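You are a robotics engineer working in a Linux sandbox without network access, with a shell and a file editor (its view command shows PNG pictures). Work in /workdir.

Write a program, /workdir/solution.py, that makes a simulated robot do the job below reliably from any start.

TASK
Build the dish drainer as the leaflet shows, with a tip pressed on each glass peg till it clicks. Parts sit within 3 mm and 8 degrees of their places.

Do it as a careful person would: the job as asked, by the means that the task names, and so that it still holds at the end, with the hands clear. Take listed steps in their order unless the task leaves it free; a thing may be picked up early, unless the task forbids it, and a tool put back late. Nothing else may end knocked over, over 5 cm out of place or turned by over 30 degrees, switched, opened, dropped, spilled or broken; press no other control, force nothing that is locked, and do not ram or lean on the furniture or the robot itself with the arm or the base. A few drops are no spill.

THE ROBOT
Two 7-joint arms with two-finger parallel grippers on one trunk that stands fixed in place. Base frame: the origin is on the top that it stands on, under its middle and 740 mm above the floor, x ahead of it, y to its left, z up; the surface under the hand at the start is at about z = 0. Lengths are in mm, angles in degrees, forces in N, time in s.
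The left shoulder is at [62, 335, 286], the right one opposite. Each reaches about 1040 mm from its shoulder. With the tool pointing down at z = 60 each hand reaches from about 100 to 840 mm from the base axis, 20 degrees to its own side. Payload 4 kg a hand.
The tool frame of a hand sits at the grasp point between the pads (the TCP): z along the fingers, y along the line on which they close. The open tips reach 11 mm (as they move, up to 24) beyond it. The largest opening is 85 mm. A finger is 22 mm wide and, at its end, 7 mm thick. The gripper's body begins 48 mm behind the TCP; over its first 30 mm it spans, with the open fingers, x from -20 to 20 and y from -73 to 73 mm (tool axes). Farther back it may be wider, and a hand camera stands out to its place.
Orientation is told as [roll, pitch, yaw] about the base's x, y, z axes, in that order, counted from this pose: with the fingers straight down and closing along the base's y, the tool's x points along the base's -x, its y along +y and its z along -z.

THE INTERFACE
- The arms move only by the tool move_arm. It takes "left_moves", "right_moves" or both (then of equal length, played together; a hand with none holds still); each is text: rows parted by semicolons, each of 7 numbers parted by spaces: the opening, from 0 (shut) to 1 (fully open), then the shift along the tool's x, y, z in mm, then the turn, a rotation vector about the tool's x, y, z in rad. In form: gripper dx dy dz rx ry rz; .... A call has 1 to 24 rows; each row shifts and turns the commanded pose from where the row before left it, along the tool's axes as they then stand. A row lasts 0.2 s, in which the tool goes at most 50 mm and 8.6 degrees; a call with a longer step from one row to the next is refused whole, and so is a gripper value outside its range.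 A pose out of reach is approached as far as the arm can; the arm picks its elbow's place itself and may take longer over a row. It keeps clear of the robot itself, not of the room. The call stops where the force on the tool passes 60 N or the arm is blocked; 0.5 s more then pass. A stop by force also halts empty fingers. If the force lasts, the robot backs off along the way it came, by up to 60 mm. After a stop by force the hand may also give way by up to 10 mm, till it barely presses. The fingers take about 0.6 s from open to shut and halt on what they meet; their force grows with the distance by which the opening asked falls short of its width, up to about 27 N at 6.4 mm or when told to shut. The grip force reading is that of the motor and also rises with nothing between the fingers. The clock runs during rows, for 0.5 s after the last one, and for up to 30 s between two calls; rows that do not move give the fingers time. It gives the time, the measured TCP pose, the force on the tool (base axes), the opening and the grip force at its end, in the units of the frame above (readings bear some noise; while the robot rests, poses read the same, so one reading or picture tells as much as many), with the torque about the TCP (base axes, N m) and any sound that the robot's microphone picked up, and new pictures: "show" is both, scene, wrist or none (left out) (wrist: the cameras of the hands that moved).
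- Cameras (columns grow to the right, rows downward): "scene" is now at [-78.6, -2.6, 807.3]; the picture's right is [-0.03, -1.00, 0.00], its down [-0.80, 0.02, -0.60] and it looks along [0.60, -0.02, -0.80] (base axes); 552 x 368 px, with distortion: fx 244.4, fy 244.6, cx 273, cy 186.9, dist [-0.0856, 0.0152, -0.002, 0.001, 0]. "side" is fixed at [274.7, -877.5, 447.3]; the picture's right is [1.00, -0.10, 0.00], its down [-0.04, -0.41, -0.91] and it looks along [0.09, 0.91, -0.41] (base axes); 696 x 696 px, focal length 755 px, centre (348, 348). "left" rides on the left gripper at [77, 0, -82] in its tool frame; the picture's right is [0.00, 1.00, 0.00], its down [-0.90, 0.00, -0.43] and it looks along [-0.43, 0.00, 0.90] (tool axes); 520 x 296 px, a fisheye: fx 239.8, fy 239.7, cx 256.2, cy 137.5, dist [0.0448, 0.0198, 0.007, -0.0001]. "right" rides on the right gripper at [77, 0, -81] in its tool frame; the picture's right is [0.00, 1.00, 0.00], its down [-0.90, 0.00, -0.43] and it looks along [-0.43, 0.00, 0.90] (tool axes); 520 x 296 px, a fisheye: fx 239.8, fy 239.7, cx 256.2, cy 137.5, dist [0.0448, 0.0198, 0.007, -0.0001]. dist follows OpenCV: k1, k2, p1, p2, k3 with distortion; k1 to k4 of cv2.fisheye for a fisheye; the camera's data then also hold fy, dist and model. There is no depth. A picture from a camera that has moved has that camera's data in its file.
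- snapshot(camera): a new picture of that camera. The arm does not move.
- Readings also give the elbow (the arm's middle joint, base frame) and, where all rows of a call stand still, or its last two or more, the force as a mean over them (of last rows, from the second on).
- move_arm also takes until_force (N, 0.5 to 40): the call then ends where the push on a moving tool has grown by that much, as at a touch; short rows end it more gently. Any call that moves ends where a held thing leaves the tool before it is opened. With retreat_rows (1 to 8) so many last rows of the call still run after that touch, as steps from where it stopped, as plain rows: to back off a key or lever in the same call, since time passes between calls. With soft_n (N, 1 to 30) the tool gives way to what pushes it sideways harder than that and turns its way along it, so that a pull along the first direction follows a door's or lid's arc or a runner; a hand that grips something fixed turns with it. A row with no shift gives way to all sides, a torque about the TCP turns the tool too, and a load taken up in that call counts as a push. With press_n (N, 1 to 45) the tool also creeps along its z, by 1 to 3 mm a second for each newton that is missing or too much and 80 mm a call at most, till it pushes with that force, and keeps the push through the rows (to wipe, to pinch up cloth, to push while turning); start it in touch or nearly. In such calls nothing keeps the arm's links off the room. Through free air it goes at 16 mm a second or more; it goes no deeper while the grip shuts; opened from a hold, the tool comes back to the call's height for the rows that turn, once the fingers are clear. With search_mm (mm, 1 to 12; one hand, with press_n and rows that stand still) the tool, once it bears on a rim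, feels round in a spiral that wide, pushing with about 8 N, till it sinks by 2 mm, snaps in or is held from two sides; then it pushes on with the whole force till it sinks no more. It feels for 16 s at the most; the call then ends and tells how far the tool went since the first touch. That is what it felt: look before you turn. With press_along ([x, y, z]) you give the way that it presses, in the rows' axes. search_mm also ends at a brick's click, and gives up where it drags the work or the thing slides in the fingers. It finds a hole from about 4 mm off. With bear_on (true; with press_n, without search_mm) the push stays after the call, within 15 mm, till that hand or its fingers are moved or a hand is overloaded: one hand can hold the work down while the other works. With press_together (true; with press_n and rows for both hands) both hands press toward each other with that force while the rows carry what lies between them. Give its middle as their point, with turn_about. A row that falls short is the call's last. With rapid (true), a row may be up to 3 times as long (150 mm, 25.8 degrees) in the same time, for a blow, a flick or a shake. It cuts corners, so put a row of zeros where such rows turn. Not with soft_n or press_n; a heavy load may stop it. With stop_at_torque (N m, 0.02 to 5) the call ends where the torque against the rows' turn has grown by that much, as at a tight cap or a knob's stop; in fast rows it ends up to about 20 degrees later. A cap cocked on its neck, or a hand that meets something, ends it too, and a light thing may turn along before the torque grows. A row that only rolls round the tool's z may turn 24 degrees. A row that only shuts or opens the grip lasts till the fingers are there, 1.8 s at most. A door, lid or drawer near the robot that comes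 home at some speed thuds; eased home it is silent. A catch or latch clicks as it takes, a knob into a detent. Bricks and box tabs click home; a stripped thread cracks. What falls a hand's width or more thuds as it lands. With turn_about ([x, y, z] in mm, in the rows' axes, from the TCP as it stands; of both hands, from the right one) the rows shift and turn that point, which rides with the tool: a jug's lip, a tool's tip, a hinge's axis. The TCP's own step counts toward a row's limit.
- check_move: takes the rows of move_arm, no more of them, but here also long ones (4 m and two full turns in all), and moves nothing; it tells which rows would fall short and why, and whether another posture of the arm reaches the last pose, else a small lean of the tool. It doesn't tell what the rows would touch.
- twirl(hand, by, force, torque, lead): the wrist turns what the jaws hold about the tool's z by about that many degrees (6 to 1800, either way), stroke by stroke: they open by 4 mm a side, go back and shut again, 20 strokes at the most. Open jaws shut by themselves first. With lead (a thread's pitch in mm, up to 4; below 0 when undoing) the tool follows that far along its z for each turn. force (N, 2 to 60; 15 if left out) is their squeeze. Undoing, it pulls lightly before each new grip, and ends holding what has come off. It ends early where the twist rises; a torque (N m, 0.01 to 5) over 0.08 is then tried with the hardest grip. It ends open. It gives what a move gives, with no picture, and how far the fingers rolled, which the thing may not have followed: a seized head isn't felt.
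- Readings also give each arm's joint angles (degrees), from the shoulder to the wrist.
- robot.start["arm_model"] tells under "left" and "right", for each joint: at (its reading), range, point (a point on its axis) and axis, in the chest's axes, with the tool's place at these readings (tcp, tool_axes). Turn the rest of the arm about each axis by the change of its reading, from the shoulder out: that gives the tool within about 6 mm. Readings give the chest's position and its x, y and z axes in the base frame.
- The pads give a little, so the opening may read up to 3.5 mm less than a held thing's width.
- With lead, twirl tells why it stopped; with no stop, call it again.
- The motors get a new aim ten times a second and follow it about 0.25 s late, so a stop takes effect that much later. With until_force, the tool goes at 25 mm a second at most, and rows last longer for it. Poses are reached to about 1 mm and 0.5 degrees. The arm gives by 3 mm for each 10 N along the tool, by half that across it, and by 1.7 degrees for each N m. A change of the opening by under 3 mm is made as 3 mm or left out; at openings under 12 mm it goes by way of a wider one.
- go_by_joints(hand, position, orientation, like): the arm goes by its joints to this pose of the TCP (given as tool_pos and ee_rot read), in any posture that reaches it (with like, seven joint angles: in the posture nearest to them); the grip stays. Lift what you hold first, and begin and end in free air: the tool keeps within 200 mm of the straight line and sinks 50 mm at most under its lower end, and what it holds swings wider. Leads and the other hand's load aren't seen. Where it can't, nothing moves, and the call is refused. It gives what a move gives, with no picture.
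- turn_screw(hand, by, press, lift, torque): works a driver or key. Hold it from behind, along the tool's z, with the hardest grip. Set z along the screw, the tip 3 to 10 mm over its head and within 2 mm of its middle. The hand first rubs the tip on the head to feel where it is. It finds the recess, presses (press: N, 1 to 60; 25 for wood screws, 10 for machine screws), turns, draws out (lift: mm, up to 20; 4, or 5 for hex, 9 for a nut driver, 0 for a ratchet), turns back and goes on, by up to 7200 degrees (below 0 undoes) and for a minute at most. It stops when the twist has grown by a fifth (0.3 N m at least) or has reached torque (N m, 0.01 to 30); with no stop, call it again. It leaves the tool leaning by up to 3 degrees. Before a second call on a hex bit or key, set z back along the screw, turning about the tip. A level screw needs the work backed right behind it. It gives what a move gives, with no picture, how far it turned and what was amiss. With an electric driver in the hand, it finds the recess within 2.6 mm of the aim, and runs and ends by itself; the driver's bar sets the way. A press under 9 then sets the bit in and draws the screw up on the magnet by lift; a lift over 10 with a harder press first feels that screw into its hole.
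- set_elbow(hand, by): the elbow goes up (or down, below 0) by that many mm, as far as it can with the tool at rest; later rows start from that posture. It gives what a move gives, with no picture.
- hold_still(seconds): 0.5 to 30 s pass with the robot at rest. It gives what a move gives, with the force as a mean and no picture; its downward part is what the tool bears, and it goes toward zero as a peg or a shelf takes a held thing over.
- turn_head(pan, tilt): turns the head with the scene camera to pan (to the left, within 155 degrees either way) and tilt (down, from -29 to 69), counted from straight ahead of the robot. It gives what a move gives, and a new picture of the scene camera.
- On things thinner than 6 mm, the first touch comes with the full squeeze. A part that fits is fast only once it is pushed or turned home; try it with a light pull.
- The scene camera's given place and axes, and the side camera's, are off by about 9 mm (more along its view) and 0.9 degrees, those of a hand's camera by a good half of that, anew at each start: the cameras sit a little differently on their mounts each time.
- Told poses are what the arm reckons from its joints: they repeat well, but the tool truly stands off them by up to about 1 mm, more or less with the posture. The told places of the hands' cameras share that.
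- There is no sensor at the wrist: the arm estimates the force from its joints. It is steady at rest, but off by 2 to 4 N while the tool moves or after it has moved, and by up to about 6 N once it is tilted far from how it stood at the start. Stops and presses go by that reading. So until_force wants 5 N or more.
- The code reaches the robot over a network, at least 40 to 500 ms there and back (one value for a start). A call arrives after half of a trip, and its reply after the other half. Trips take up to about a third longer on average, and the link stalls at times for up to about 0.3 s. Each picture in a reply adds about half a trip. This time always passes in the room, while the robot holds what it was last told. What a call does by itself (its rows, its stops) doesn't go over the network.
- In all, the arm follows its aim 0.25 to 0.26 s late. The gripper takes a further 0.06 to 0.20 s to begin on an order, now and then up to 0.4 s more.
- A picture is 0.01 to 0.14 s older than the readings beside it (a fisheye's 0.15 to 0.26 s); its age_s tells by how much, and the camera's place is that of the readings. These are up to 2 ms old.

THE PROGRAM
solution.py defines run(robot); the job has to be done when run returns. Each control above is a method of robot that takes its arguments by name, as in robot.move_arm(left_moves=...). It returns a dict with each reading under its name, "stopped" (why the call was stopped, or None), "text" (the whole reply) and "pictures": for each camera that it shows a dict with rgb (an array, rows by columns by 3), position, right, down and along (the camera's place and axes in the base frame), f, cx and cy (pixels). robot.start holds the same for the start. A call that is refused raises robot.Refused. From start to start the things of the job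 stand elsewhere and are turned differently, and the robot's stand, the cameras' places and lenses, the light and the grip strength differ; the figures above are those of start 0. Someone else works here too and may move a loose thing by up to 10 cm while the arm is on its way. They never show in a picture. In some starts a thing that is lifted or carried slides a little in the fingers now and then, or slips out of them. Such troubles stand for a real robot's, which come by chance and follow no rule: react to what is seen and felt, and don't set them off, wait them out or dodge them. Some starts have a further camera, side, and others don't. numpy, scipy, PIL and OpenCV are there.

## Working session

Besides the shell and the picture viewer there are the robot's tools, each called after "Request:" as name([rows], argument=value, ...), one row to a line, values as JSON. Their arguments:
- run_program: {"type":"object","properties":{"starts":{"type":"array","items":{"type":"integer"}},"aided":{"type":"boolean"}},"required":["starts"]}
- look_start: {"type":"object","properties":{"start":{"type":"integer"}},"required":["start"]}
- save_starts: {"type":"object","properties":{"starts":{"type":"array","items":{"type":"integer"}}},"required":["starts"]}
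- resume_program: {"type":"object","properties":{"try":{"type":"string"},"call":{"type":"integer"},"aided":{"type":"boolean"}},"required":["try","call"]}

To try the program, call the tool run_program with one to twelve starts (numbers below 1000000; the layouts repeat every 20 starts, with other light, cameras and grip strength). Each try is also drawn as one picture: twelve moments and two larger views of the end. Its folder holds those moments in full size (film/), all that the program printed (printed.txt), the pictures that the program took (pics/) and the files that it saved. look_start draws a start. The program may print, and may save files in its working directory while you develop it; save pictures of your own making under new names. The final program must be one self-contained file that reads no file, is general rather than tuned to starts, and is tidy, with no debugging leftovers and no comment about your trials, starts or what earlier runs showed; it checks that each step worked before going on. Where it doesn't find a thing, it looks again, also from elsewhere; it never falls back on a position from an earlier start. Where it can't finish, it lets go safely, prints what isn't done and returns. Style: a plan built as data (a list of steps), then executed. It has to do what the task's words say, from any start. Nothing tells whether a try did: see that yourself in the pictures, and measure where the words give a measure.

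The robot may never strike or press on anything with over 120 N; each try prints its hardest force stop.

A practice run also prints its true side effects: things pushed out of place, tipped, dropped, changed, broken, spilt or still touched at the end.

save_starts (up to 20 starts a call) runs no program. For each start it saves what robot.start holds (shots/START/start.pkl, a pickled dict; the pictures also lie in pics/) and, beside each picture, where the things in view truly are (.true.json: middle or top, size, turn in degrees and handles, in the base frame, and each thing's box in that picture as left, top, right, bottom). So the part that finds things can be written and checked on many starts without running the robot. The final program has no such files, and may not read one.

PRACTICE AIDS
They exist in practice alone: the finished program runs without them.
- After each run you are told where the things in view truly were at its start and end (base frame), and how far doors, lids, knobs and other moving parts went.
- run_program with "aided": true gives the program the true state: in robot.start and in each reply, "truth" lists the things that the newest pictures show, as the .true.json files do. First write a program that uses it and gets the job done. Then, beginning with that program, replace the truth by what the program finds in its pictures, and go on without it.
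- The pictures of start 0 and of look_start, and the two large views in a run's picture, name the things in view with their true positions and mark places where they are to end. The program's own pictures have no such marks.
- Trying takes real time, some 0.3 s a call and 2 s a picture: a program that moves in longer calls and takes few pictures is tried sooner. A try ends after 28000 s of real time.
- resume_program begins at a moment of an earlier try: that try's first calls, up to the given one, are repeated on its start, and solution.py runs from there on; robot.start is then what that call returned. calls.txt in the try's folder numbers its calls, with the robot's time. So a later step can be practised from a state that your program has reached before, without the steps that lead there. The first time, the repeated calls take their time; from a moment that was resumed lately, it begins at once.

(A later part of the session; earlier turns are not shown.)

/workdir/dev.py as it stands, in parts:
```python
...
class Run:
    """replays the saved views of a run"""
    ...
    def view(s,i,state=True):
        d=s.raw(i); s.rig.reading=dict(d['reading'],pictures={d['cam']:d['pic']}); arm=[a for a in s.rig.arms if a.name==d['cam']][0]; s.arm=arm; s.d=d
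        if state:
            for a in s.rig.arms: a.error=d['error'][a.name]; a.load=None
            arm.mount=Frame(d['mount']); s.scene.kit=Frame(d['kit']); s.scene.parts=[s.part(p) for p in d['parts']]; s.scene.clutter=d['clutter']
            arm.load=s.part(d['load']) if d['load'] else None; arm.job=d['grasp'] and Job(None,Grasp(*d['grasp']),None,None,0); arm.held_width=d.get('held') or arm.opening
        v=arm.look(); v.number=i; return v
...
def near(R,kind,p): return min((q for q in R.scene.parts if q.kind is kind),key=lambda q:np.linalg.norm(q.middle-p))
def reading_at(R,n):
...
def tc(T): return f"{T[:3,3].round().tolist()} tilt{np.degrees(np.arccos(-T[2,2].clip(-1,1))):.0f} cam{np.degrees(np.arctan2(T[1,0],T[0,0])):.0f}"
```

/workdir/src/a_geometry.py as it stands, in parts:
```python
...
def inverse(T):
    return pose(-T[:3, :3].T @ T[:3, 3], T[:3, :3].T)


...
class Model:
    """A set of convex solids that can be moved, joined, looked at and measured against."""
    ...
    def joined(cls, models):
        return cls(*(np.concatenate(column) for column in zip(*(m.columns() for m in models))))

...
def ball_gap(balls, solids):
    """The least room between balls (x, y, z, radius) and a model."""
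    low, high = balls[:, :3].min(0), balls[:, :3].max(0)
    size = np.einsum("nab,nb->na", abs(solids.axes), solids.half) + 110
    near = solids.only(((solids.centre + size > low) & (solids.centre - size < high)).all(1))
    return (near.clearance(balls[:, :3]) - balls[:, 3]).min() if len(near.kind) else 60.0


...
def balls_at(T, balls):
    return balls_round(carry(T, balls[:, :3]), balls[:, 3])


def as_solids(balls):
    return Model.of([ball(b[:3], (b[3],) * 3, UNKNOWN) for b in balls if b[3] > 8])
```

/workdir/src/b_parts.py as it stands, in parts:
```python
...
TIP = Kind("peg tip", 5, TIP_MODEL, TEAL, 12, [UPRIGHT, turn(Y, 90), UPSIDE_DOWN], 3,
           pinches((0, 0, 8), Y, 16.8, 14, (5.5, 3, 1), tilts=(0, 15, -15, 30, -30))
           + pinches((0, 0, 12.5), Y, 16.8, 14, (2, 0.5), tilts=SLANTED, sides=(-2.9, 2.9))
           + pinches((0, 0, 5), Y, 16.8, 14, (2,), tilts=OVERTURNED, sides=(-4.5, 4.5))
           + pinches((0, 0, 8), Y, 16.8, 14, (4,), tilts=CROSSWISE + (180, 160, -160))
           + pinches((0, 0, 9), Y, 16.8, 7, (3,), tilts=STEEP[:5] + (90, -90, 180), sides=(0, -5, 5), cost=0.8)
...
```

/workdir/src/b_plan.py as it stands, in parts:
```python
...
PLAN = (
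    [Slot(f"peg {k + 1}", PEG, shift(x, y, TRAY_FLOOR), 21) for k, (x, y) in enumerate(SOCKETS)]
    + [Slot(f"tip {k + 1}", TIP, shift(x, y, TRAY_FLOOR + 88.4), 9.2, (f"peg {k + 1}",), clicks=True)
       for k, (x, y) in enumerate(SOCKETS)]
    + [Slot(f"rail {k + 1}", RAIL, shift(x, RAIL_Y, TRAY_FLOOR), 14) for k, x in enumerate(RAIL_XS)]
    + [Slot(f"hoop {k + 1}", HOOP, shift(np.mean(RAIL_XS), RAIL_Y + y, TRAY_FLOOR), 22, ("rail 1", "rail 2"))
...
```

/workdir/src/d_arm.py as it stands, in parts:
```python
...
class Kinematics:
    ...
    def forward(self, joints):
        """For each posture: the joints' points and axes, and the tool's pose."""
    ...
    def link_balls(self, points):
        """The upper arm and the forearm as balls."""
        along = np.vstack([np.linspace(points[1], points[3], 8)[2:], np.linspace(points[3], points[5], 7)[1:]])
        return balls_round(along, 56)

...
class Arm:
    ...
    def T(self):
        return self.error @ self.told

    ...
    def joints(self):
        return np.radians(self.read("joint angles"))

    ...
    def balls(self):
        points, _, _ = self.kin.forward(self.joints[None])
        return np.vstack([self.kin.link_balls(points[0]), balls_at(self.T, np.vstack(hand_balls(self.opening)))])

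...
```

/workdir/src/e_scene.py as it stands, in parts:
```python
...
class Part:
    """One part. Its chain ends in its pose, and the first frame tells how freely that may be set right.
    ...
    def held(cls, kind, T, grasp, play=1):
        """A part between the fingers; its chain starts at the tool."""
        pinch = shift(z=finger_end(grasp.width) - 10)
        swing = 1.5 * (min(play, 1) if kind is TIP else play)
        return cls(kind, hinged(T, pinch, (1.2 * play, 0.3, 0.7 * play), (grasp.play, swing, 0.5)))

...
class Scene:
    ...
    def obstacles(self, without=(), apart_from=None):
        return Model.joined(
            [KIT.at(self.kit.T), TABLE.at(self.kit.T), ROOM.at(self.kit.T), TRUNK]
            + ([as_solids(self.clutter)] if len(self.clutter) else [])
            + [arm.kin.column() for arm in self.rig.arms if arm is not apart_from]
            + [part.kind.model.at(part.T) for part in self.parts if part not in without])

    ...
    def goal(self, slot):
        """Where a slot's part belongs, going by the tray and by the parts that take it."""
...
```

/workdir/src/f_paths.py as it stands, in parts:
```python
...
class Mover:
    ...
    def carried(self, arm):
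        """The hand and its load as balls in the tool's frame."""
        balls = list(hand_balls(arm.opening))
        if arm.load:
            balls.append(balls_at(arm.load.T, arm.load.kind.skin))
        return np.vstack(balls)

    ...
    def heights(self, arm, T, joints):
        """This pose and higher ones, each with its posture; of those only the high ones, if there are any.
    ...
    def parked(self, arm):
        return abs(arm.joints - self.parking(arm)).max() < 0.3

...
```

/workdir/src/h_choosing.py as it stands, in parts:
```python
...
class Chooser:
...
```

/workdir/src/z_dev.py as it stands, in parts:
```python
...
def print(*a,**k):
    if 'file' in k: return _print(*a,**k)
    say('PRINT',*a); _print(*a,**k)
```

Request:
run_program(starts=[200,201,203,204,207,208,210,214,222,225,231,233])

```text
start 200: the program ran to its end; ended at 1383 s after 668 calls; force stops 0; side effects: none; picture: runs/021_start200/film.png
truly, at the start (base frame, mm): bamboo rail middle [180.0, 143.0, 11.0], turned 85.0 degrees; bamboo rail middle [292.0, 308.0, 22.0], turned -90.0 degrees; plate hoop middle [415.0, 392.0, 60.0], turned -90.0 degrees; plate hoop middle [415.0, 358.0, 60.0], turned -90.0 degrees; plate hoop middle [415.0, 324.0, 60.0], turned -90.0 degrees; plate hoop middle [415.0, 290.0, 60.0], turned -90.0 degrees; plate hoop middle [415.0, 256.0, 60.0], turned -90.0 degrees; plate hoop middle [415.0, 222.0, 60.0], turned -90.0 degrees; glass peg middle [463.0, -190.0, 60.0], turned -90.0 degrees; glass peg middle [463.0, -237.0, 60.0], turned -90.0 degrees; glass peg middle [463.0, -284.0, 60.0], turned -90.0 degrees; glass peg middle [463.0, -331.0, 60.0], turned -90.0 degrees; glass peg middle [463.0, -378.0, 60.0],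 turned -90.0 degrees; cutlery pot middle [372.0, -249.0, 50.0], turned -94.0 degrees; pot divider middle [358.0, -335.0, 58.0], turned -90.0 degrees; peg tip middle [239.0, -427.0, 8.0], turned 2.0 degrees
truly, at the end (base frame, mm): bamboo rail middle [406.0, 52.0, 32.0], turned 90.0 degrees; bamboo rail middle [306.0, 52.0, 32.0], turned -90.0 degrees; plate hoop middle [355.0, 128.0, 70.0], turned -90.0 degrees; plate hoop middle [355.0, 99.0, 70.0], turned -90.0 degrees; plate hoop middle [355.0, 66.0, 70.0], turned -90.0 degrees; plate hoop middle [355.0, 35.0, 70.0], turned -90.0 degrees; plate hoop middle [355.0, 5.0, 70.0], turned -90.0 degrees; plate hoop middle [356.0, -24.0, 70.0], turned -90.0 degrees; glass peg middle [464.0, 138.0, 70.0], turned -31.0 degrees; glass peg middle [464.0, 74.0, 70.0], turned -60.0 degrees; glass peg middle [464.0, 10.0, 70.0], turned -60.0 degrees; glass peg middle [464.0, -54.0, 70.0], turned -60.0 degrees; glass peg middle [464.0, -118.0, 70.0], turned -60.0 degrees; cutlery pot middle [356.0, -102.0, 60.0], turned -90.0 degrees; pot divider middle [357.0, -102.0, 72.0], turned -90.0 degrees; peg tip middle [464.0, -118.0, 119.0], turned 72.0 degrees
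tip 1: things are not as they were last seen round the peg tip
tip 4: the fingers missed the peg tip
The dish drainer is built.

start 201: the program ran to its end; ended at 1264 s after 641 calls; force stops 0; side effects: none; picture: runs/021_start201/film.png
truly, at the start (base frame, mm): bamboo rail middle [156.0, 157.0, 17.0], turned -59.0 degrees; bamboo rail middle [292.0, 258.0, 22.0], turned -90.0 degrees; plate hoop middle [415.0, 342.0, 60.0], turned -90.0 degrees; plate hoop middle [415.0, 308.0, 60.0], turned -90.0 degrees; plate hoop middle [415.0, 274.0, 60.0], turned -90.0 degrees; plate hoop middle [415.0, 240.0, 60.0], turned -90.0 degrees; plate hoop middle [415.0, 206.0, 60.0], turned -90.0 degrees; plate hoop middle [415.0, 172.0, 60.0], turned -90.0 degrees; glass peg middle [463.0, -240.0, 60.0], turned -90.0 degrees; glass peg middle [463.0, -287.0, 60.0], turned -90.0 degrees; glass peg middle [463.0, -334.0, 60.0], turned -90.0 degrees; glass peg middle [463.0, -381.0, 60.0], turned -90.0 degrees; glass peg middle [463.0, -428.0, 60.0], turned -90.0 degrees; cutlery pot middle [396.0, -291.0, 50.0], turned -5.0 degrees; pot divider middle [358.0, -385.0, 58.0], turned -90.0 degrees; peg tip middle [237.0, -10.0, 21.0], turned 53.0 degrees
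truly, at the end (base frame, mm): bamboo rail middle [306.0, 2.0, 32.0], turned -90.0 degrees; bamboo rail middle [406.0, 2.0, 32.0], turned -90.0 degrees; plate hoop middle [356.0, 80.0, 70.0], turned -90.0 degrees; plate hoop middle [355.0, 49.0, 70.0], turned -91.0 degrees; plate hoop middle [355.0, 18.0, 70.0], turned -90.0 degrees; plate hoop middle [355.0, -13.0, 70.0], turned -90.0 degrees; plate hoop middle [355.0, -46.0, 70.0], turned -90.0 degrees; plate hoop middle [355.0, -77.0, 70.0], turned -90.0 degrees; glass peg middle [464.0, 88.0, 70.0], turned 0.0 degrees; glass peg middle [464.0, 24.0, 70.0], turned -60.0 degrees; glass peg middle [464.0, -40.0, 70.0], turned -60.0 degrees; glass peg middle [464.0, -104.0, 70.0], turned -60.0 degrees; glass peg middle [464.0, -168.0, 70.0], turned -60.0 degrees; cutlery pot middle [356.0, -152.0, 60.0], turned 90.0 degrees; pot divider middle [357.0, -151.0, 72.0], turned -90.0 degrees; peg tip middle [464.0, 88.0, 119.0], turned 83.0 degrees
The dish drainer is built.

start 203: the program ran to its end; ended at 1104 s after 555 calls; force stops 0; side effects: none; picture: runs/021_start203/film.png
truly, at the start (base frame, mm): bamboo rail middle [153.0, 609.0, 11.0], turned -76.0 degrees; bamboo rail middle [296.0, 571.0, 22.0], turned -109.0 degrees; plate hoop middle [415.0, 642.0, 60.0], turned -90.0 degrees; plate hoop middle [415.0, 607.0, 60.0], turned -90.0 degrees; plate hoop middle [415.0, 573.0, 60.0], turned -90.0 degrees; plate hoop middle [415.0, 539.0, 60.0], turned -90.0 degrees; plate hoop middle [415.0, 505.0, 60.0], turned -90.0 degrees; plate hoop middle [415.0, 471.0, 60.0], turned -90.0 degrees; glass peg middle [463.0, 60.0, 60.0], turned -90.0 degrees; glass peg middle [463.0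, 13.0, 60.0], turned -90.0 degrees; glass peg middle [463.0, -34.0, 60.0], turned -90.0 degrees; glass peg middle [463.0, -81.0, 60.0], turned -90.0 degrees; glass peg middle [463.0, -128.0, 60.0], turned -90.0 degrees; cutlery pot middle [369.0, -9.0, 50.0], turned 92.0 degrees; pot divider middle [358.0, -85.0, 58.0], turned -90.0 degrees; peg tip middle [227.0, -86.0, 21.0], turned -97.0 degrees
truly, at the end (base frame, mm): bamboo rail middle [306.0, 302.0, 32.0], turned 90.0 degrees; bamboo rail middle [406.0, 302.0, 32.0], turned -90.0 degrees; plate hoop middle [355.0, 381.0, 70.0], turned -90.0 degrees; plate hoop middle [355.0, 350.0, 70.0], turned -90.0 degrees; plate hoop middle [355.0, 317.0, 70.0], turned -90.0 degrees; plate hoop middle [355.0, 286.0, 70.0], turned -90.0 degrees; plate hoop middle [355.0, 254.0, 70.0], turned -90.0 degrees; plate hoop middle [355.0, 225.0, 70.0], turned -90.0 degrees; glass peg middle [464.0, 388.0, 70.0], turned -31.0 degrees; glass peg middle [464.0, 324.0, 70.0], turned -60.0 degrees; glass peg middle [464.0, 260.0, 70.0], turned -59.0 degrees; glass peg middle [464.0, 196.0, 70.0], turned -31.0 degrees; glass peg middle [464.0, 132.0, 70.0], turned -59.0 degrees; cutlery pot middle [356.0, 147.0, 60.0], turned 90.0 degrees; pot divider middle [356.0, 147.0, 72.0], turned -90.0 degrees; peg tip middle [464.0, 196.0, 119.0], turned -7.0 degrees
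The dish drainer is built.

start 204: the program ran to its end; ended at 1543 s after 702 calls; force stops 0; side effects: none; picture: runs/021_start204/film.png
truly, at the start (base frame, mm): bamboo rail middle [153.0, 235.0, 18.0], turned 171.0 degrees; bamboo rail middle [292.0, 358.0, 22.0], turned -90.0 degrees; plate hoop middle [415.0, 442.0, 60.0], turned -90.0 degrees; plate hoop middle [415.0, 408.0, 60.0], turned -90.0 degrees; plate hoop middle [415.0, 374.0, 60.0], turned -90.0 degrees; plate hoop middle [415.0, 340.0, 60.0], turned -90.0 degrees; plate hoop middle [415.0, 306.0, 60.0], turned -90.0 degrees; plate hoop middle [415.0, 272.0, 60.0], turned -90.0 degrees; glass peg middle [463.0, -140.0, 60.0], turned -90.0 degrees; glass peg middle [463.0, -187.0, 60.0], turned -90.0 degrees; glass peg middle [463.0, -234.0, 60.0], turned -90.0 degrees; glass peg middle [463.0, -281.0, 60.0], turned -90.0 degrees; glass peg middle [463.0, -328.0, 60.0], turned -90.0 degrees; cutlery pot middle [358.0, -175.0, 50.0], turned -90.0 degrees; pot divider middle [358.0, -285.0, 58.0], turned -90.0 degrees; peg tip middle [157.0, -240.0, 10.0], turned -157.0 degrees
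truly, at the end (base frame, mm): bamboo rail middle [306.0, 102.0, 32.0], turned 90.0 degrees; bamboo rail middle [406.0, 102.0, 32.0], turned -90.0 degrees; plate hoop middle [355.0, 178.0, 70.0], turned -90.0 degrees; plate hoop middle [356.0, 149.0, 70.0], turned -91.0 degrees; plate hoop middle [356.0, 116.0, 70.0], turned -90.0 degrees; plate hoop middle [355.0, 85.0, 70.0], turned -90.0 degrees; plate hoop middle [355.0, 56.0, 70.0], turned -90.0 degrees; plate hoop middle [355.0, 26.0, 70.0], turned -90.0 degrees; glass peg middle [464.0, 188.0, 70.0], turned 0.0 degrees; glass peg middle [464.0, 124.0, 70.0], turned -90.0 degrees; glass peg middle [464.0, 60.0, 70.0], turned -90.0 degrees; glass peg middle [464.0, -4.0, 70.0], turned -60.0 degrees; glass peg middle [464.0, -68.0, 70.0], turned -60.0 degrees; cutlery pot middle [356.0, -52.0, 60.0], turned -90.0 degrees; pot divider middle [357.0, -52.0, 72.0], turned -90.0 degrees; peg tip middle [464.0, -4.0, 119.0], turned -135.0 degrees
tip 3: the peg tip slipped out of the left hand
tip 5: the left arm has no free way to its goal
tip 5: the left arm has no free way to its goal
tip 5: the left arm has no free way to its goal
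tip 5: the left arm has no free way to its goal
tip 5: the left arm has no free way to its goal
tip 5: the left arm has no free way to its goal
tip 5: the left arm has no free way to its goal
tip 5: the left arm has no free way to its goal
tip 5: the left arm has no free way to its goal
tip 5: the left arm has no free way to its goal
tip 5: the left arm has no free way to its goal
tip 5: the left arm has no free way to its goal
tip 5: the left arm has no free way to its goal
tip 5: the left arm has no free way to its goal
tip 5: the left arm has no free way to its goal
tip 5: the left arm has no free way to its goal
tip 5: the left arm has no free way to its goal
tip 5: the left arm has no free way to its goal
tip 5: the left arm has no free way to its goal
tip 5: the left arm has no free way to its goal
tip 5: the left arm has no free way to its goal
tip 5: the left arm has no free way to its goal
tip 5: the left arm has no free way to its goal
tip 5: the left arm has no free way to its goal
Not done: tip 5

start 207: the program ran to its end; ended at 1707 s after 752 calls; force stops 0; side effects: none; picture: runs/021_start207/film.png
truly, at the start (base frame, mm): bamboo rail middle [196.0, 384.0, 22.0], turned -84.0 degrees; bamboo rail middle [247.0, 433.0, 22.0], turned -89.0 degrees; plate hoop middle [365.0, 442.0, 60.0], turned -90.0 degrees; plate hoop middle [365.0, 407.0, 60.0], turned -90.0 degrees; plate hoop middle [365.0, 373.0, 60.0], turned -90.0 degrees; plate hoop middle [365.0, 339.0, 60.0], turned -90.0 degrees; plate hoop middle [365.0, 305.0, 60.0], turned -90.0 degrees; plate hoop middle [365.0, 271.0, 60.0], turned -90.0 degrees; glass peg middle [413.0, -140.0, 60.0], turned -90.0 degrees; glass peg middle [413.0, -187.0, 60.0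], turned -90.0 degrees; glass peg middle [413.0, -234.0, 60.0], turned -90.0 degrees; glass peg middle [413.0, -281.0, 60.0], turned -90.0 degrees; glass peg middle [413.0, -328.0, 60.0], turned -90.0 degrees; cutlery pot middle [239.0, -378.0, 47.0], turned -35.0 degrees; pot divider middle [308.0, -285.0, 58.0], turned -90.0 degrees; peg tip middle [104.0, 143.0, 10.0], turned -47.0 degrees
truly, at the end (base frame, mm): bamboo rail middle [356.0, 101.0, 32.0], turned -90.0 degrees; bamboo rail middle [256.0, 102.0, 32.0], turned -90.0 degrees; plate hoop middle [307.0, 179.0, 70.0], turned -91.0 degrees; plate hoop middle [306.0, 148.0, 70.0], turned -90.0 degrees; plate hoop middle [306.0, 116.0, 70.0], turned -90.0 degrees; plate hoop middle [306.0, 86.0, 70.0], turned -90.0 degrees; plate hoop middle [305.0, 56.0, 70.0], turned -90.0 degrees; plate hoop middle [305.0, 24.0, 70.0], turned -90.0 degrees; glass peg middle [414.0, 188.0, 70.0], turned -90.0 degrees; glass peg middle [414.0, 124.0, 70.0], turned -88.0 degrees; glass peg middle [414.0, 60.0, 70.0], turned -90.0 degrees; glass peg middle [414.0, -4.0, 70.0], turned -89.0 degrees; glass peg middle [414.0, -68.0, 70.0], turned -32.0 degrees; cutlery pot middle [306.0, -53.0, 60.0], turned -90.0 degrees; pot divider middle [306.0, -53.0, 72.0], turned -90.0 degrees; peg tip middle [414.0, 124.0, 119.0], turned -94.0 degrees
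tip 5: the fingers missed the peg tip
rail 1: the bamboo rail slipped out of the right hand
divider: the pot divider does not go in
The dish drainer is built.

start 208: the program ran to its end; ended at 1164 s after 588 calls; force stops 0; side effects: none; picture: runs/021_start208/film.png
truly, at the start (base frame, mm): bamboo rail middle [143.0, 153.0, 17.0], turned -140.0 degrees; bamboo rail middle [292.0, 258.0, 22.0], turned -90.0 degrees; plate hoop middle [415.0, 342.0, 60.0], turned -90.0 degrees; plate hoop middle [415.0, 308.0, 60.0], turned -90.0 degrees; plate hoop middle [415.0, 274.0, 60.0], turned -90.0 degrees; plate hoop middle [415.0, 240.0, 60.0], turned -90.0 degrees; plate hoop middle [415.0, 206.0, 60.0], turned -90.0 degrees; plate hoop middle [415.0, 172.0, 60.0], turned -90.0 degrees; glass peg middle [463.0, -240.0, 60.0], turned -90.0 degrees; glass peg middle [463.0, -287.0, 60.0], turned -90.0 degrees; glass peg middle [463.0, -334.0, 60.0], turned -90.0 degrees; glass peg middle [463.0, -381.0, 60.0], turned -90.0 degrees; glass peg middle [463.0, -428.0, 60.0], turned -90.0 degrees; cutlery pot middle [358.0, -275.0, 50.0], turned -90.0 degrees; pot divider middle [358.0, -385.0, 58.0], turned -90.0 degrees; peg tip middle [183.0, -59.0, 10.0], turned 176.0 degrees
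truly, at the end (base frame, mm): bamboo rail middle [306.0, 2.0, 32.0], turned -90.0 degrees; bamboo rail middle [406.0, 2.0, 32.0], turned -90.0 degrees; plate hoop middle [355.0, 79.0, 70.0], turned -90.0 degrees; plate hoop middle [355.0, 48.0, 70.0], turned -90.0 degrees; plate hoop middle [355.0, 17.0, 70.0], turned -90.0 degrees; plate hoop middle [355.0, -13.0, 70.0], turned -90.0 degrees; plate hoop middle [356.0, -46.0, 70.0], turned -90.0 degrees; plate hoop middle [356.0, -75.0, 70.0], turned -90.0 degrees; glass peg middle [464.0, 88.0, 70.0], turned -30.0 degrees; glass peg middle [464.0, 24.0, 70.0], turned -60.0 degrees; glass peg middle [464.0, -40.0, 70.0], turned -60.0 degrees; glass peg middle [464.0, -104.0, 70.0], turned -60.0 degrees; glass peg middle [464.0, -168.0, 70.0], turned -60.0 degrees; cutlery pot middle [356.0, -152.0, 60.0], turned -90.0 degrees; pot divider middle [356.0, -152.0, 72.0], turned -91.0 degrees; peg tip middle [464.0, 88.0, 119.0], turned 144.0 degrees
The dish drainer is built.

start 210: the program ran to its end; ended at 1195 s after 580 calls; force stops 0; side effects: none; picture: runs/021_start210/film.png
truly, at the start (base frame, mm): bamboo rail middle [156.0, 170.0, 18.0], turned -149.0 degrees; bamboo rail middle [292.0, 158.0, 22.0], turned -90.0 degrees; plate hoop middle [415.0, 242.0, 60.0], turned -90.0 degrees; plate hoop middle [415.0, 208.0, 60.0], turned -90.0 degrees; plate hoop middle [415.0, 174.0, 60.0], turned -90.0 degrees; plate hoop middle [415.0, 140.0, 60.0], turned -90.0 degrees; plate hoop middle [415.0, 106.0, 60.0], turned -90.0 degrees; plate hoop middle [415.0, 72.0, 60.0], turned -90.0 degrees; glass peg middle [463.0, -340.0, 60.0], turned -90.0 degrees; glass peg middle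 [463.0, -387.0, 60.0], turned -90.0 degrees; glass peg middle [463.0, -434.0, 60.0], turned -90.0 degrees; glass peg middle [463.0, -481.0, 60.0], turned -90.0 degrees; glass peg middle [463.0, -528.0, 60.0], turned -90.0 degrees; cutlery pot middle [312.0, -362.0, 50.0], turned 179.0 degrees; pot divider middle [358.0, -485.0, 58.0], turned -90.0 degrees; peg tip middle [229.0, -89.0, 21.0], turned 129.0 degrees
truly, at the end (base frame, mm): bamboo rail middle [306.0, -98.0, 32.0], turned 90.0 degrees; bamboo rail middle [406.0, -98.0, 32.0], turned -90.0 degrees; plate hoop middle [355.0, -21.0, 70.0], turned -90.0 degrees; plate hoop middle [355.0, -51.0, 70.0], turned -90.0 degrees; plate hoop middle [355.0, -81.0, 70.0], turned -90.0 degrees; plate hoop middle [356.0, -112.0, 70.0], turned -90.0 degrees; plate hoop middle [355.0, -143.0, 70.0], turned -90.0 degrees; plate hoop middle [356.0, -174.0, 70.0], turned -90.0 degrees; glass peg middle [464.0, -12.0, 70.0], turned -91.0 degrees; glass peg middle [464.0, -76.0, 70.0], turned -90.0 degrees; glass peg middle [464.0, -140.0, 70.0], turned -89.0 degrees; glass peg middle [464.0, -204.0, 70.0], turned -90.0 degrees; glass peg middle [464.0, -268.0, 70.0], turned -31.0 degrees; cutlery pot middle [356.0, -252.0, 60.0], turned -90.0 degrees; pot divider middle [357.0, -252.0, 72.0], turned -90.0 degrees; peg tip middle [464.0, -12.0, 119.0], turned 99.0 degrees
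The dish drainer is built.

start 214: the program ran to its end; ended at 1327 s after 655 calls; force stops 0; side effects: none; picture: runs/021_start214/film.png
truly, at the start (base frame, mm): bamboo rail middle [154.0, 579.0, 17.0], turned -50.0 degrees; bamboo rail middle [299.0, 643.0, 22.0], turned 104.0 degrees; plate hoop middle [415.0, 642.0, 60.0], turned -90.0 degrees; plate hoop middle [415.0, 607.0, 60.0], turned -90.0 degrees; plate hoop middle [415.0, 573.0, 60.0], turned -90.0 degrees; plate hoop middle [415.0, 539.0, 60.0], turned -90.0 degrees; plate hoop middle [415.0, 505.0, 60.0], turned -90.0 degrees; plate hoop middle [415.0, 471.0, 60.0], turned -90.0 degrees; glass peg middle [463.0, 60.0, 60.0], turned -90.0 degrees; glass peg middle [463.0, 13.0, 60.0], turned -90.0 degrees; glass peg middle [463.0, -34.0, 60.0], turned -90.0 degrees; glass peg middle [463.0, -81.0, 60.0], turned -90.0 degrees; glass peg middle [463.0, -128.0, 60.0], turned -90.0 degrees; cutlery pot middle [387.0, 18.0, 50.0], turned 72.0 degrees; pot divider middle [358.0, -85.0, 58.0], turned -90.0 degrees; peg tip middle [174.0, 172.0, 10.0], turned 117.0 degrees
truly, at the end (base frame, mm): bamboo rail middle [306.0, 302.0, 32.0], turned 90.0 degrees; bamboo rail middle [406.0, 302.0, 32.0], turned 90.0 degrees; plate hoop middle [355.0, 379.0, 70.0], turned -91.0 degrees; plate hoop middle [355.0, 348.0, 70.0], turned -90.0 degrees; plate hoop middle [355.0, 319.0, 70.0], turned -90.0 degrees; plate hoop middle [355.0, 288.0, 70.0], turned -90.0 degrees; plate hoop middle [356.0, 254.0, 70.0], turned -90.0 degrees; plate hoop middle [355.0, 223.0, 70.0], turned -90.0 degrees; glass peg middle [464.0, 388.0, 70.0], turned -30.0 degrees; glass peg middle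 [464.0, 324.0, 70.0], turned -30.0 degrees; glass peg middle [464.0, 260.0, 70.0], turned -60.0 degrees; glass peg middle [464.0, 196.0, 70.0], turned -30.0 degrees; glass peg middle [464.0, 132.0, 70.0], turned -91.0 degrees; cutlery pot middle [355.0, 148.0, 60.0], turned 90.0 degrees; pot divider middle [356.0, 148.0, 72.0], turned -90.0 degrees; peg tip middle [464.0, 388.0, 119.0], turned 147.0 degrees
tip 5: no hand gets at a peg tip
The dish drainer is built.

start 222: the program ran to its end; ended at 1224 s after 586 calls; force stops 0; side effects: none; picture: runs/021_start222/film.png
truly, at the start (base frame, mm): bamboo rail middle [100.0, 199.0, 18.0], turned -12.0 degrees; bamboo rail middle [242.0, 308.0, 22.0], turned -90.0 degrees; plate hoop middle [365.0, 392.0, 60.0], turned -90.0 degrees; plate hoop middle [365.0, 357.0, 60.0], turned -90.0 degrees; plate hoop middle [365.0, 323.0, 60.0], turned -90.0 degrees; plate hoop middle [365.0, 289.0, 60.0], turned -90.0 degrees; plate hoop middle [365.0, 255.0, 60.0], turned -90.0 degrees; plate hoop middle [365.0, 221.0, 60.0], turned -90.0 degrees; glass peg middle [413.0, -190.0, 60.0], turned -90.0 degrees; glass peg middle [413.0, -237.0, 60.0], turned -90.0 degrees; glass peg middle [413.0, -284.0, 60.0], turned -90.0 degrees; glass peg middle [413.0, -331.0, 60.0], turned -90.0 degrees; glass peg middle [413.0, -378.0, 60.0], turned -90.0 degrees; cutlery pot middle [295.0, -221.0, 50.0], turned 177.0 degrees; pot divider middle [308.0, -335.0, 58.0], turned -90.0 degrees; peg tip middle [192.0, -14.0, 21.0], turned 65.0 degrees
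truly, at the end (base frame, mm): bamboo rail middle [256.0, 52.0, 32.0], turned -90.0 degrees; bamboo rail middle [356.0, 52.0, 32.0], turned -90.0 degrees; plate hoop middle [305.0, 128.0, 70.0], turned -90.0 degrees; plate hoop middle [305.0, 99.0, 70.0], turned -90.0 degrees; plate hoop middle [305.0, 66.0, 70.0], turned -90.0 degrees; plate hoop middle [305.0, 35.0, 70.0], turned -90.0 degrees; plate hoop middle [305.0, 7.0, 70.0], turned -90.0 degrees; plate hoop middle [305.0, -24.0, 70.0], turned -90.0 degrees; glass peg middle [414.0, 138.0, 70.0], turned -31.0 degrees; glass peg middle [414.0, 74.0, 70.0], turned -60.0 degrees; glass peg middle [414.0, 10.0, 70.0], turned -59.0 degrees; glass peg middle [414.0, -54.0, 70.0], turned -30.0 degrees; glass peg middle [414.0, -118.0, 70.0], turned -59.0 degrees; cutlery pot middle [305.0, -102.0, 60.0], turned -90.0 degrees; pot divider middle [306.0, -102.0, 72.0], turned -90.0 degrees; peg tip middle [414.0, 74.0, 119.0], turned 66.0 degrees
tip 5: the fingers missed the peg tip
The dish drainer is built.

start 225: the program ran to its end; ended at 1275 s after 676 calls; force stops 0; side effects: none; picture: runs/021_start225/film.png
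truly, at the start (base frame, mm): bamboo rail middle [141.0, 185.0, 18.0], turned 166.0 degrees; bamboo rail middle [292.0, 258.0, 22.0], turned -90.0 degrees; plate hoop middle [415.0, 342.0, 60.0], turned -90.0 degrees; plate hoop middle [415.0, 308.0, 60.0], turned -90.0 degrees; plate hoop middle [415.0, 274.0, 60.0], turned -90.0 degrees; plate hoop middle [415.0, 240.0, 60.0], turned -90.0 degrees; plate hoop middle [415.0, 206.0, 60.0], turned -90.0 degrees; plate hoop middle [415.0, 172.0, 60.0], turned -90.0 degrees; glass peg middle [463.0, -240.0, 60.0], turned -90.0 degrees; glass peg middle [463.0, -287.0, 60.0], turned -90.0 degrees; glass peg middle [463.0, -334.0, 60.0], turned -90.0 degrees; glass peg middle [463.0, -381.0, 60.0], turned -90.0 degrees; glass peg middle [463.0, -428.0, 60.0], turned -90.0 degrees; cutlery pot middle [358.0, -275.0, 50.0], turned -90.0 degrees; pot divider middle [358.0, -385.0, 58.0], turned -90.0 degrees; peg tip middle [199.0, -97.0, 8.0], turned -90.0 degrees
truly, at the end (base frame, mm): bamboo rail middle [305.0, 2.0, 32.0], turned 90.0 degrees; bamboo rail middle [405.0, 1.0, 32.0], turned -90.0 degrees; plate hoop middle [355.0, 79.0, 70.0], turned -91.0 degrees; plate hoop middle [355.0, 48.0, 70.0], turned -91.0 degrees; plate hoop middle [355.0, 17.0, 70.0], turned -91.0 degrees; plate hoop middle [354.0, -15.0, 70.0], turned -91.0 degrees; plate hoop middle [354.0, -46.0, 70.0], turned -91.0 degrees; plate hoop middle [354.0, -78.0, 70.0], turned -91.0 degrees; glass peg middle [464.0, 86.0, 70.0], turned -32.0 degrees; glass peg middle [463.0, 22.0, 70.0], turned -60.0 degrees; glass peg middle [463.0, -42.0, 70.0], turned -60.0 degrees; glass peg middle [462.0, -106.0, 70.0], turned -57.0 degrees; glass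 peg middle [461.0, -170.0, 70.0], turned -55.0 degrees; cutlery pot middle [354.0, -153.0, 60.0], turned -90.0 degrees; pot divider middle [355.0, -154.0, 72.0], turned -90.0 degrees; peg tip middle [461.0, -170.0, 119.0], turned 27.0 degrees
tip 1: the left arm has no free way to its goal
The dish drainer is built.

start 231: the program ran to its end; ended at 1135 s after 592 calls; force stops 0; side effects: none; picture: runs/021_start231/film.png
truly, at the start (base frame, mm): bamboo rail middle [240.0, 324.0, 22.0], turned 82.0 degrees; bamboo rail middle [292.0, 308.0, 22.0], turned -90.0 degrees; plate hoop middle [415.0, 392.0, 60.0], turned -90.0 degrees; plate hoop middle [415.0, 358.0, 60.0], turned -90.0 degrees; plate hoop middle [415.0, 324.0, 60.0], turned -90.0 degrees; plate hoop middle [415.0, 290.0, 60.0], turned -90.0 degrees; plate hoop middle [415.0, 256.0, 60.0], turned -90.0 degrees; plate hoop middle [415.0, 222.0, 60.0], turned -90.0 degrees; glass peg middle [463.0, -190.0, 60.0], turned -90.0 degrees; glass peg middle [463.0, -237.0, 60.0], turned -90.0 degrees; glass peg middle [463.0, -284.0, 60.0], turned -90.0 degrees; glass peg middle [463.0, -331.0, 60.0], turned -90.0 degrees; glass peg middle [463.0, -378.0, 60.0], turned -90.0 degrees; cutlery pot middle [372.0, -240.0, 50.0], turned 148.0 degrees; pot divider middle [358.0, -335.0, 58.0], turned -90.0 degrees; peg tip middle [216.0, 96.0, 21.0], turned -9.0 degrees
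truly, at the end (base frame, mm): bamboo rail middle [305.0, 52.0, 32.0], turned 90.0 degrees; bamboo rail middle [405.0, 51.0, 32.0], turned -90.0 degrees; plate hoop middle [355.0, 128.0, 70.0], turned -91.0 degrees; plate hoop middle [355.0, 97.0, 70.0], turned -91.0 degrees; plate hoop middle [355.0, 67.0, 70.0], turned -91.0 degrees; plate hoop middle [355.0, 36.0, 70.0], turned -90.0 degrees; plate hoop middle [355.0, 5.0, 70.0], turned -91.0 degrees; plate hoop middle [355.0, -26.0, 70.0], turned -91.0 degrees; glass peg middle [464.0, 137.0, 70.0], turned -31.0 degrees; glass peg middle [464.0, 73.0, 70.0], turned -60.0 degrees; glass peg middle [463.0, 9.0, 70.0], turned -61.0 degrees; glass peg middle [463.0, -55.0, 70.0], turned -59.0 degrees; glass peg middle [462.0, -119.0, 70.0], turned -59.0 degrees; cutlery pot middle [355.0, -103.0, 60.0], turned 90.0 degrees; pot divider middle [355.0, -103.0, 72.0], turned -90.0 degrees; peg tip middle [464.0, 137.0, 119.0], turned -39.0 degrees
The dish drainer is built.

start 233: the program ran to its end; ended at 1320 s after 607 calls; force stops 0; side effects: none; picture: runs/021_start233/film.png
truly, at the start (base frame, mm): bamboo rail middle [137.0, 161.0, 11.0], turned 88.0 degrees; bamboo rail middle [292.0, 258.0, 22.0], turned -90.0 degrees; plate hoop middle [415.0, 342.0, 60.0], turned -90.0 degrees; plate hoop middle [415.0, 308.0, 60.0], turned -90.0 degrees; plate hoop middle [415.0, 274.0, 60.0], turned -90.0 degrees; plate hoop middle [415.0, 240.0, 60.0], turned -90.0 degrees; plate hoop middle [415.0, 206.0, 60.0], turned -90.0 degrees; plate hoop middle [415.0, 172.0, 60.0], turned -90.0 degrees; glass peg middle [463.0, -240.0, 60.0], turned -90.0 degrees; glass peg middle [463.0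, -287.0, 60.0], turned -90.0 degrees; glass peg middle [463.0, -334.0, 60.0], turned -90.0 degrees; glass peg middle [463.0, -381.0, 60.0], turned -90.0 degrees; glass peg middle [463.0, -428.0, 60.0], turned -90.0 degrees; cutlery pot middle [380.0, -287.0, 50.0], turned -45.0 degrees; pot divider middle [358.0, -385.0, 58.0], turned -90.0 degrees; peg tip middle [142.0, -320.0, 10.0], turned 95.0 degrees
truly, at the end (base frame, mm): bamboo rail middle [306.0, 2.0, 32.0], turned 90.0 degrees; bamboo rail middle [406.0, 2.0, 32.0], turned -90.0 degrees; plate hoop middle [356.0, 78.0, 70.0], turned -90.0 degrees; plate hoop middle [355.0, 49.0, 70.0], turned -90.0 degrees; plate hoop middle [356.0, 18.0, 70.0], turned -90.0 degrees; plate hoop middle [355.0, -15.0, 70.0], turned -90.0 degrees; plate hoop middle [355.0, -45.0, 70.0], turned -90.0 degrees; plate hoop middle [355.0, -76.0, 70.0], turned -90.0 degrees; glass peg middle [464.0, 88.0, 70.0], turned -90.0 degrees; glass peg middle [464.0, 24.0, 70.0], turned -59.0 degrees; glass peg middle [464.0, -40.0, 70.0], turned -91.0 degrees; glass peg middle [464.0, -104.0, 70.0], turned -90.0 degrees; glass peg middle [464.0, -168.0, 70.0], turned -30.0 degrees; cutlery pot middle [357.0, -152.0, 60.0], turned -90.0 degrees; pot divider middle [357.0, -153.0, 72.0], turned -90.0 degrees; peg tip middle [464.0, -168.0, 119.0], turned 124.0 degrees
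tip 5: the peg tip did not touch where it should
The dish drainer is built.
```

```bash
cd /workdir; awk '/===== tip 3/{n++} /===== rail 1/{m++} n>=1&&m==0' runs/021_start204/log.txt | grep -v " mv \|align\|gauge" | sed 's/^\[\([0-9]*s c[0-9]*\)[^]]*\]/\1/' | cut -c1-200 | head -40; echo; grep -B4 -A4 "no free way" runs/021_start225/log.txt | cut -c1-200
```

```text
422s c202 ===== tip 3
424s c203 job 0.3s tip[164.5, -113.4, 10.8] tilt0 yaw-0 d184 L0.41 left g0 cost1.26 pick tilt0 cam-90 place tilt0 cam-30
440s c210   view 42 (1.8s)
449s c214     ! move_arm stopped in row 5 (left hand): the held thing left the tool; the commanded pose is now the measured one
449s c214 PRINT tip 3: the peg tip slipped out of the left hand
457s c219   view 43 (1.4s) +tip[159.2, -168.3, 9.2] tilt90 yaw82 d277 L0.11;
457s c219 search done; missing []
466s c223   view 44 (2.0s) -tip[158.4, -239.9, 10.8] tilt0 yaw-0 d192 L0.17; -tip[159.4, -168.2, 9.1] tilt90 yaw82 d187 L0.11; +tip[158.4, -239.9, 10.8] tilt0 yaw-0 d192 L0.61; +tip[159.4, -168.2, 9.1
469s c224 job 0.3s tip[159.4, -168.2, 9.1] tilt90 yaw81 d186 L0.46 right g58 cost3.81 pick tilt60 cam-99 place tilt30 cam-90
490s c232   view 45 (1.2s) -tip[159.3, -166.7, 9.0] tilt90 yaw82 d158 L0.46; +tip[159.3, -166.8, 9.0] tilt90 yaw82 d158 L0.49;
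498s c236   taken w 13.3 load [-0.1  0.  -0.4  0.   0.2  0. ]
573s c282   misfit tip 3 [55] [-0.7  0.1] 1.0
573s c282 ===== tip 4
575s c283 job 0.3s tip[158.4, -239.9, 10.8] tilt0 yaw-0 d192 L0.61 left g0 cost1.31 pick tilt0 cam-60 place tilt0 cam-30
591s c289   view 56 (1.2s)
600s c293   taken w 13.7 load [ 0.9  0.  -2.5  0.  -0.1  0. ]
633s c314   misfit tip 4 [60] [-0.3  1.1] 1.0
633s c314 ===== tip 5
634s c315 job 2.4s tip[153.2, -312.9, 10.8] tilt0 yaw-0 d224 L0.43 left g6 cost1.47 pick tilt15 cam-30 place tilt15 cam30
641s c317   view 61 (1.9s) -tip[153.3, -313.6, 10.8] tilt0 yaw0 d162 L0.43; +tip[153.3, -313.6, 10.8] tilt0 yaw0 d161 L0.52;
649s c321   taken w 13.3 load [ 0.1  0.   0.3  0.  -0.4  0. ]
649s c321 PRINT tip 5: the left arm has no free way to its goal
649s c321   SET_DOWN [ 158. -316.   29.]
649s c321 PRINT tip 5: the left arm has no free way to its goal
649s c321   SET_DOWN [ 158. -316.   29.]
649s c321 PRINT tip 5: the left arm has no free way to its goal
649s c321   SET_DOWN [ 158. -316.   29.]
649s c321 PRINT tip 5: the left arm has no free way to its goal
662s c322     ! move_arm stopped in row 16 (left hand): the force on the tool changed by as much as was asked; the commanded pose now lies on the row's line, as far along as the tool got
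666s c325   FORGET tip[154.0, -314.2, 10.4] tilt0 yaw-210 dinf L0.00
674s c329   view 62 (0.9s) +tip[154.9, -314.0, 10.9] tilt0 yaw-0 d279 L0.23;
674s c329 search done; missing []
684s c333   view 63 (2.1s) -tip[154.8, -313.6, 10.8] tilt0 yaw-0 d186 L0.23; +tip[154.8, -313.6, 10.8] tilt0 yaw-0 d186 L0.63;
687s c334 job 1.3s tip[154.8, -313.6, 10.8] tilt0 yaw-0 d186 L0.63 left g6 cost1.78 pick tilt15 cam-30 place tilt15 cam30
702s c340   view 64 (2.5s) -tip[154.3, -314.0, 10.8] tilt0 yaw-0 d162 L0.63; +tip[154.3, -314.0, 10.8] tilt0 yaw0 d162 L0.56;
711s c344   taken w 13.3 load [0.  0.  0.1 0.  0.  0. ]
711s c344 PRINT tip 5: the left arm has no free way to its goal
711s c344   SET_DOWN [ 159. -317.   29.]
711s c344 PRINT tip 5: the left arm has no free way to its goal
711s c344   SET_DOWN [ 159. -317.   29.]

[293s c142 r610 p46]   misfit peg 5 [31] [-1.4  0.3] 0.64
[293s c142 r610 p46] ===== tip 1
[303s c148 r629 p51]   view 32 (4.1s)
[307s c149 r638 p52] job 1.0s tip[197.9, -94.0, 9.0] tilt90 yaw-180 d191 L0.26 left g58 cost4.02 pick tilt60 cam0 place tilt30 cam60
[317s c153 r648 p52] PRINT tip 1: the left arm has no free way to its goal
[318s c154 r652 p53] job 0.0s tip[197.9, -94.0, 9.0] tilt90 yaw-180 d191 L0.26 None
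[318s c154 r653 p53] job 1.0s tip[140.1, -23.4, 10.7] tilt0 yaw-0 d206 L0.46 left g0 cost0.86 pick tilt0 cam-120 place tilt0 cam-30
[329s c159 r667 p55]   view 33 (1.3s)
[337s c163 r679 p55]   taken w 14.3 load [ 0.6  0.  -0.2  0.  -0.1  0. ]
```

```bash
cd /workdir; sed -n 1,96p src/f_paths.py
```

```text
# ---------------------------------------------------------------- choosing postures and travelling between them

# A path is a list of tool poses, each with the fingers' opening there.
Option = namedtuple("Option", "path cost")
Reach = namedtuple("Reach", "arm path joints cost")
FINGER_ROOM, HAND_ROOM, ARM_ROOM, TRAVEL_ROOM = 0.7, 3.0, 15.0, 18.0
TRAVEL_HEIGHTS = (120.0, 165.0, 235.0)
SIDESTEPS = sorted(itertools.product((0, 25, -25), repeat=2), key=np.linalg.norm)


def raised(T, by):
    return shift(z=by) @ T


def backed(T, by):
    return T @ shift(z=-by)


def hand_room(path, solids):
    """Spare room round the hand along a path; below zero where it would touch."""
    stops = [path[0]]
    for (start, _), (end, opening) in zip(path, path[1:]):
        count = int(gap_between(start, end)[0] / 12) + 1
        stops += [(start + (end - start) * (k + 1) / count, opening) for k in range(count)]
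    room = np.inf
    for T, opening in sorted(stops, key=lambda stop: stop[0][2, 3]):
        fingers, rest = hand_balls(opening)
        balls = np.vstack([fingers + (0, 0, 0, FINGER_ROOM), rest + (0, 0, 0, HAND_ROOM)])
        room = min(room, ball_gap(balls_at(T, balls), solids))
        if room < 0:
            break
    return room


def roomy(options, solids, least=0.0):
    """The options that the hand has room for, the tight ones made dearer."""
    rooms = [hand_room(option.path, solids) for option in options]
    return [Option(path, cost + 0.6 / (1 + room)) for (path, cost), room in zip(options, rooms) if room >= least]


class Mover:
    """Finds postures that an arm can take without touching anything, and brings it there."""

    def __init__(self, rig, scene):
        self.rig, self.scene = rig, scene

    def reach(self, arm, options, start):
        """The cheapest way for an arm to follow one of the options, coming from a posture; or None."""
        if not options:
            return None
        kin, solids = arm.kin, self.scene.obstacles(apart_from=arm)
        seeds = np.array([kin.seeds(option.path[0][0]) for option in options])
        tries = seeds.shape[1]
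        joints, good, strain, stages = seeds.reshape(-1, 7), True, 0, []
        for k in range(len(options[0].path)):
            targets = np.repeat([option.path[k][0] for option in options], tries, 0)
            joints, reached = kin.solve(targets, joints, *((0.0, 6) if k else (0.5, 24)))
            good, strain = good & reached, np.maximum(strain, kin.strain(joints)[0])
            stages.append(joints)
        stages = np.stack(stages, 1)
        costs = np.repeat([option.cost for option in options], tries) + strain + 0.25 * abs(stages[:, 0] - start).max(1)
        for k in sorted(np.nonzero(good)[0], key=lambda k: costs[k]):
            if all(ball_gap(kin.link_balls(points), solids) > ARM_ROOM for points in kin.forward(stages[k])[0]):
                return Reach(arm, options[k // tries].path, stages[k], costs[k])
        return None

    def reaches(self, options):
        """The way of each empty hand to follow one of the options, the cheapest first."""
        found = [self.reach(arm, options, arm.joints) for arm in self.rig.arms if arm.load is None]
        return sorted(filter(None, found), key=lambda reach: reach.cost + self.changeover(reach.arm))

    def carried(self, arm):
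        """The hand and its load as balls in the tool's frame."""
        balls = list(hand_balls(arm.opening))
        if arm.load:
            balls.append(balls_at(arm.load.T, arm.load.kind.skin))
        return np.vstack(balls)

    def swing_is_clear(self, arm, start, end, room):
        count = int(np.degrees(abs(end - start).max()) / 5) + 4
        points, _, tools = arm.kin.forward(np.linspace(start, end, count))
        other = as_solids(self.rig.other(arm).balls())
        solids = Model.joined([self.scene.obstacles(), other])
        around = Model.joined([self.scene.obstacles(apart_from=arm), other])
        hand = self.carried(arm)
        return all(ball_gap(balls_at(tool, hand), solids) > room and ball_gap(arm.kin.link_balls(p), around) > 5
                   for p, tool in zip(points, tools))

    def heights(self, arm, T, joints):
        """This pose and higher ones, each with its posture; of those only the high ones, if there are any.
        Where the hand is close to something, the higher ones also lie a step away from that."""
        hand, solids = self.carried(arm), self.scene.obstacles()
        around = Model.joined([solids, as_solids(self.rig.other(arm).balls())])
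        balls = balls_at(T, hand)
        lowest = (balls[:, 2] - balls[:, 3]).min()
        result = [(T, joints)]
```

```bash
cd /workdir; export OMP_NUM_THREADS=1 OPENBLAS_NUM_THREADS=1; cat > t51.py <<'E'
from dev import *
R=Run('021_start204'); v=R.view(61); sc=R.scene; arm=R.arm; mv=R.mover; ch=Chooser(R.rig,sc,mv)
for a in R.rig.arms: a.steady=a.told
part=near(R,TIP,(153,-313,10)); slot=[s for s in PLAN if s.name=='tip 5'][0]
job=ch.job(part,[sc.goal(slot)],slot.depth,steep=True); print(job.pick.arm.name,np.degrees(job.pick.joints[-1]).round(),np.degrees(job.place.joints[0]).round())
reading_at(R,321); sc.parts.remove(part); arm.load=Part.held(TIP,inverse(job.grasp.T),job.grasp); arm.job=job
print('now',tc(arm.T),np.degrees(arm.joints).round(),'other',R.rig.other(arm).T[:3,3].round(),mv.parked(R.rig.other(arm)))
H=mv.heights(arm,arm.T,arm.joints); print([tc(T) for T,_ in H]); H2=mv.heights(arm,job.place.path[0][0],job.place.joints[0]); print([tc(T) for T,_ in H2])
other=as_solids(R.rig.other(arm).balls()); solids=Model.joined([sc.obstacles(),other]); around=Model.joined([sc.obstacles(apart_from=arm),other]); hand=mv.carried(arm)
def gaps(q):
    p,_,t=arm.kin.forward(q[None]); return round(ball_gap(balls_at(t[0],hand),solids)),round(ball_gap(balls_at(t[0],hand),other)),round(ball_gap(arm.kin.link_balls(p[0]),around)),round(ball_gap(arm.kin.link_balls(p[0]),other))
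print(gaps(arm.joints),[gaps(q) for _,q in H],[gaps(q) for _,q in H2])
for _,a in H:
    print([gaps(q)[::2] for q in np.linspace(a,H2[-1][1],8)])
print(R.rig.other(arm).kin.foot, arm.kin.foot)
E
python3 t51.py
```

```text
left [ 76.  71.  -2.  30.  -9.  90. -46.] [ 38.  46.   4.  66. -17.  75. -60.]
now [158.0, -316.0, 69.0] tilt15 cam-30 [ 76.  70.  -1.  30. -10.  90. -45.] other [ 466. -400.  755.] True
['[158.0, -316.0, 69.0] tilt15 cam-30']
['[469.0, -65.0, 162.0] tilt15 cam30', '[469.0, -65.0, 196.0] tilt15 cam30', '[469.0, -65.0, 266.0] tilt15 cam30']
(5, 94, 50, 82) [(5, 94, 50, 82)] [(12, 60, 255, 60), (46, 60, 256, 60), (115, 60, 256, 60)]
[(5, 50), (56, 119), (69, 173), (41, 196), (68, 217), (96, 233), (100, 247), (115, 256)]
[  60.13 -329.98    0.  ] [ 59.87 330.02   0.  ]
```

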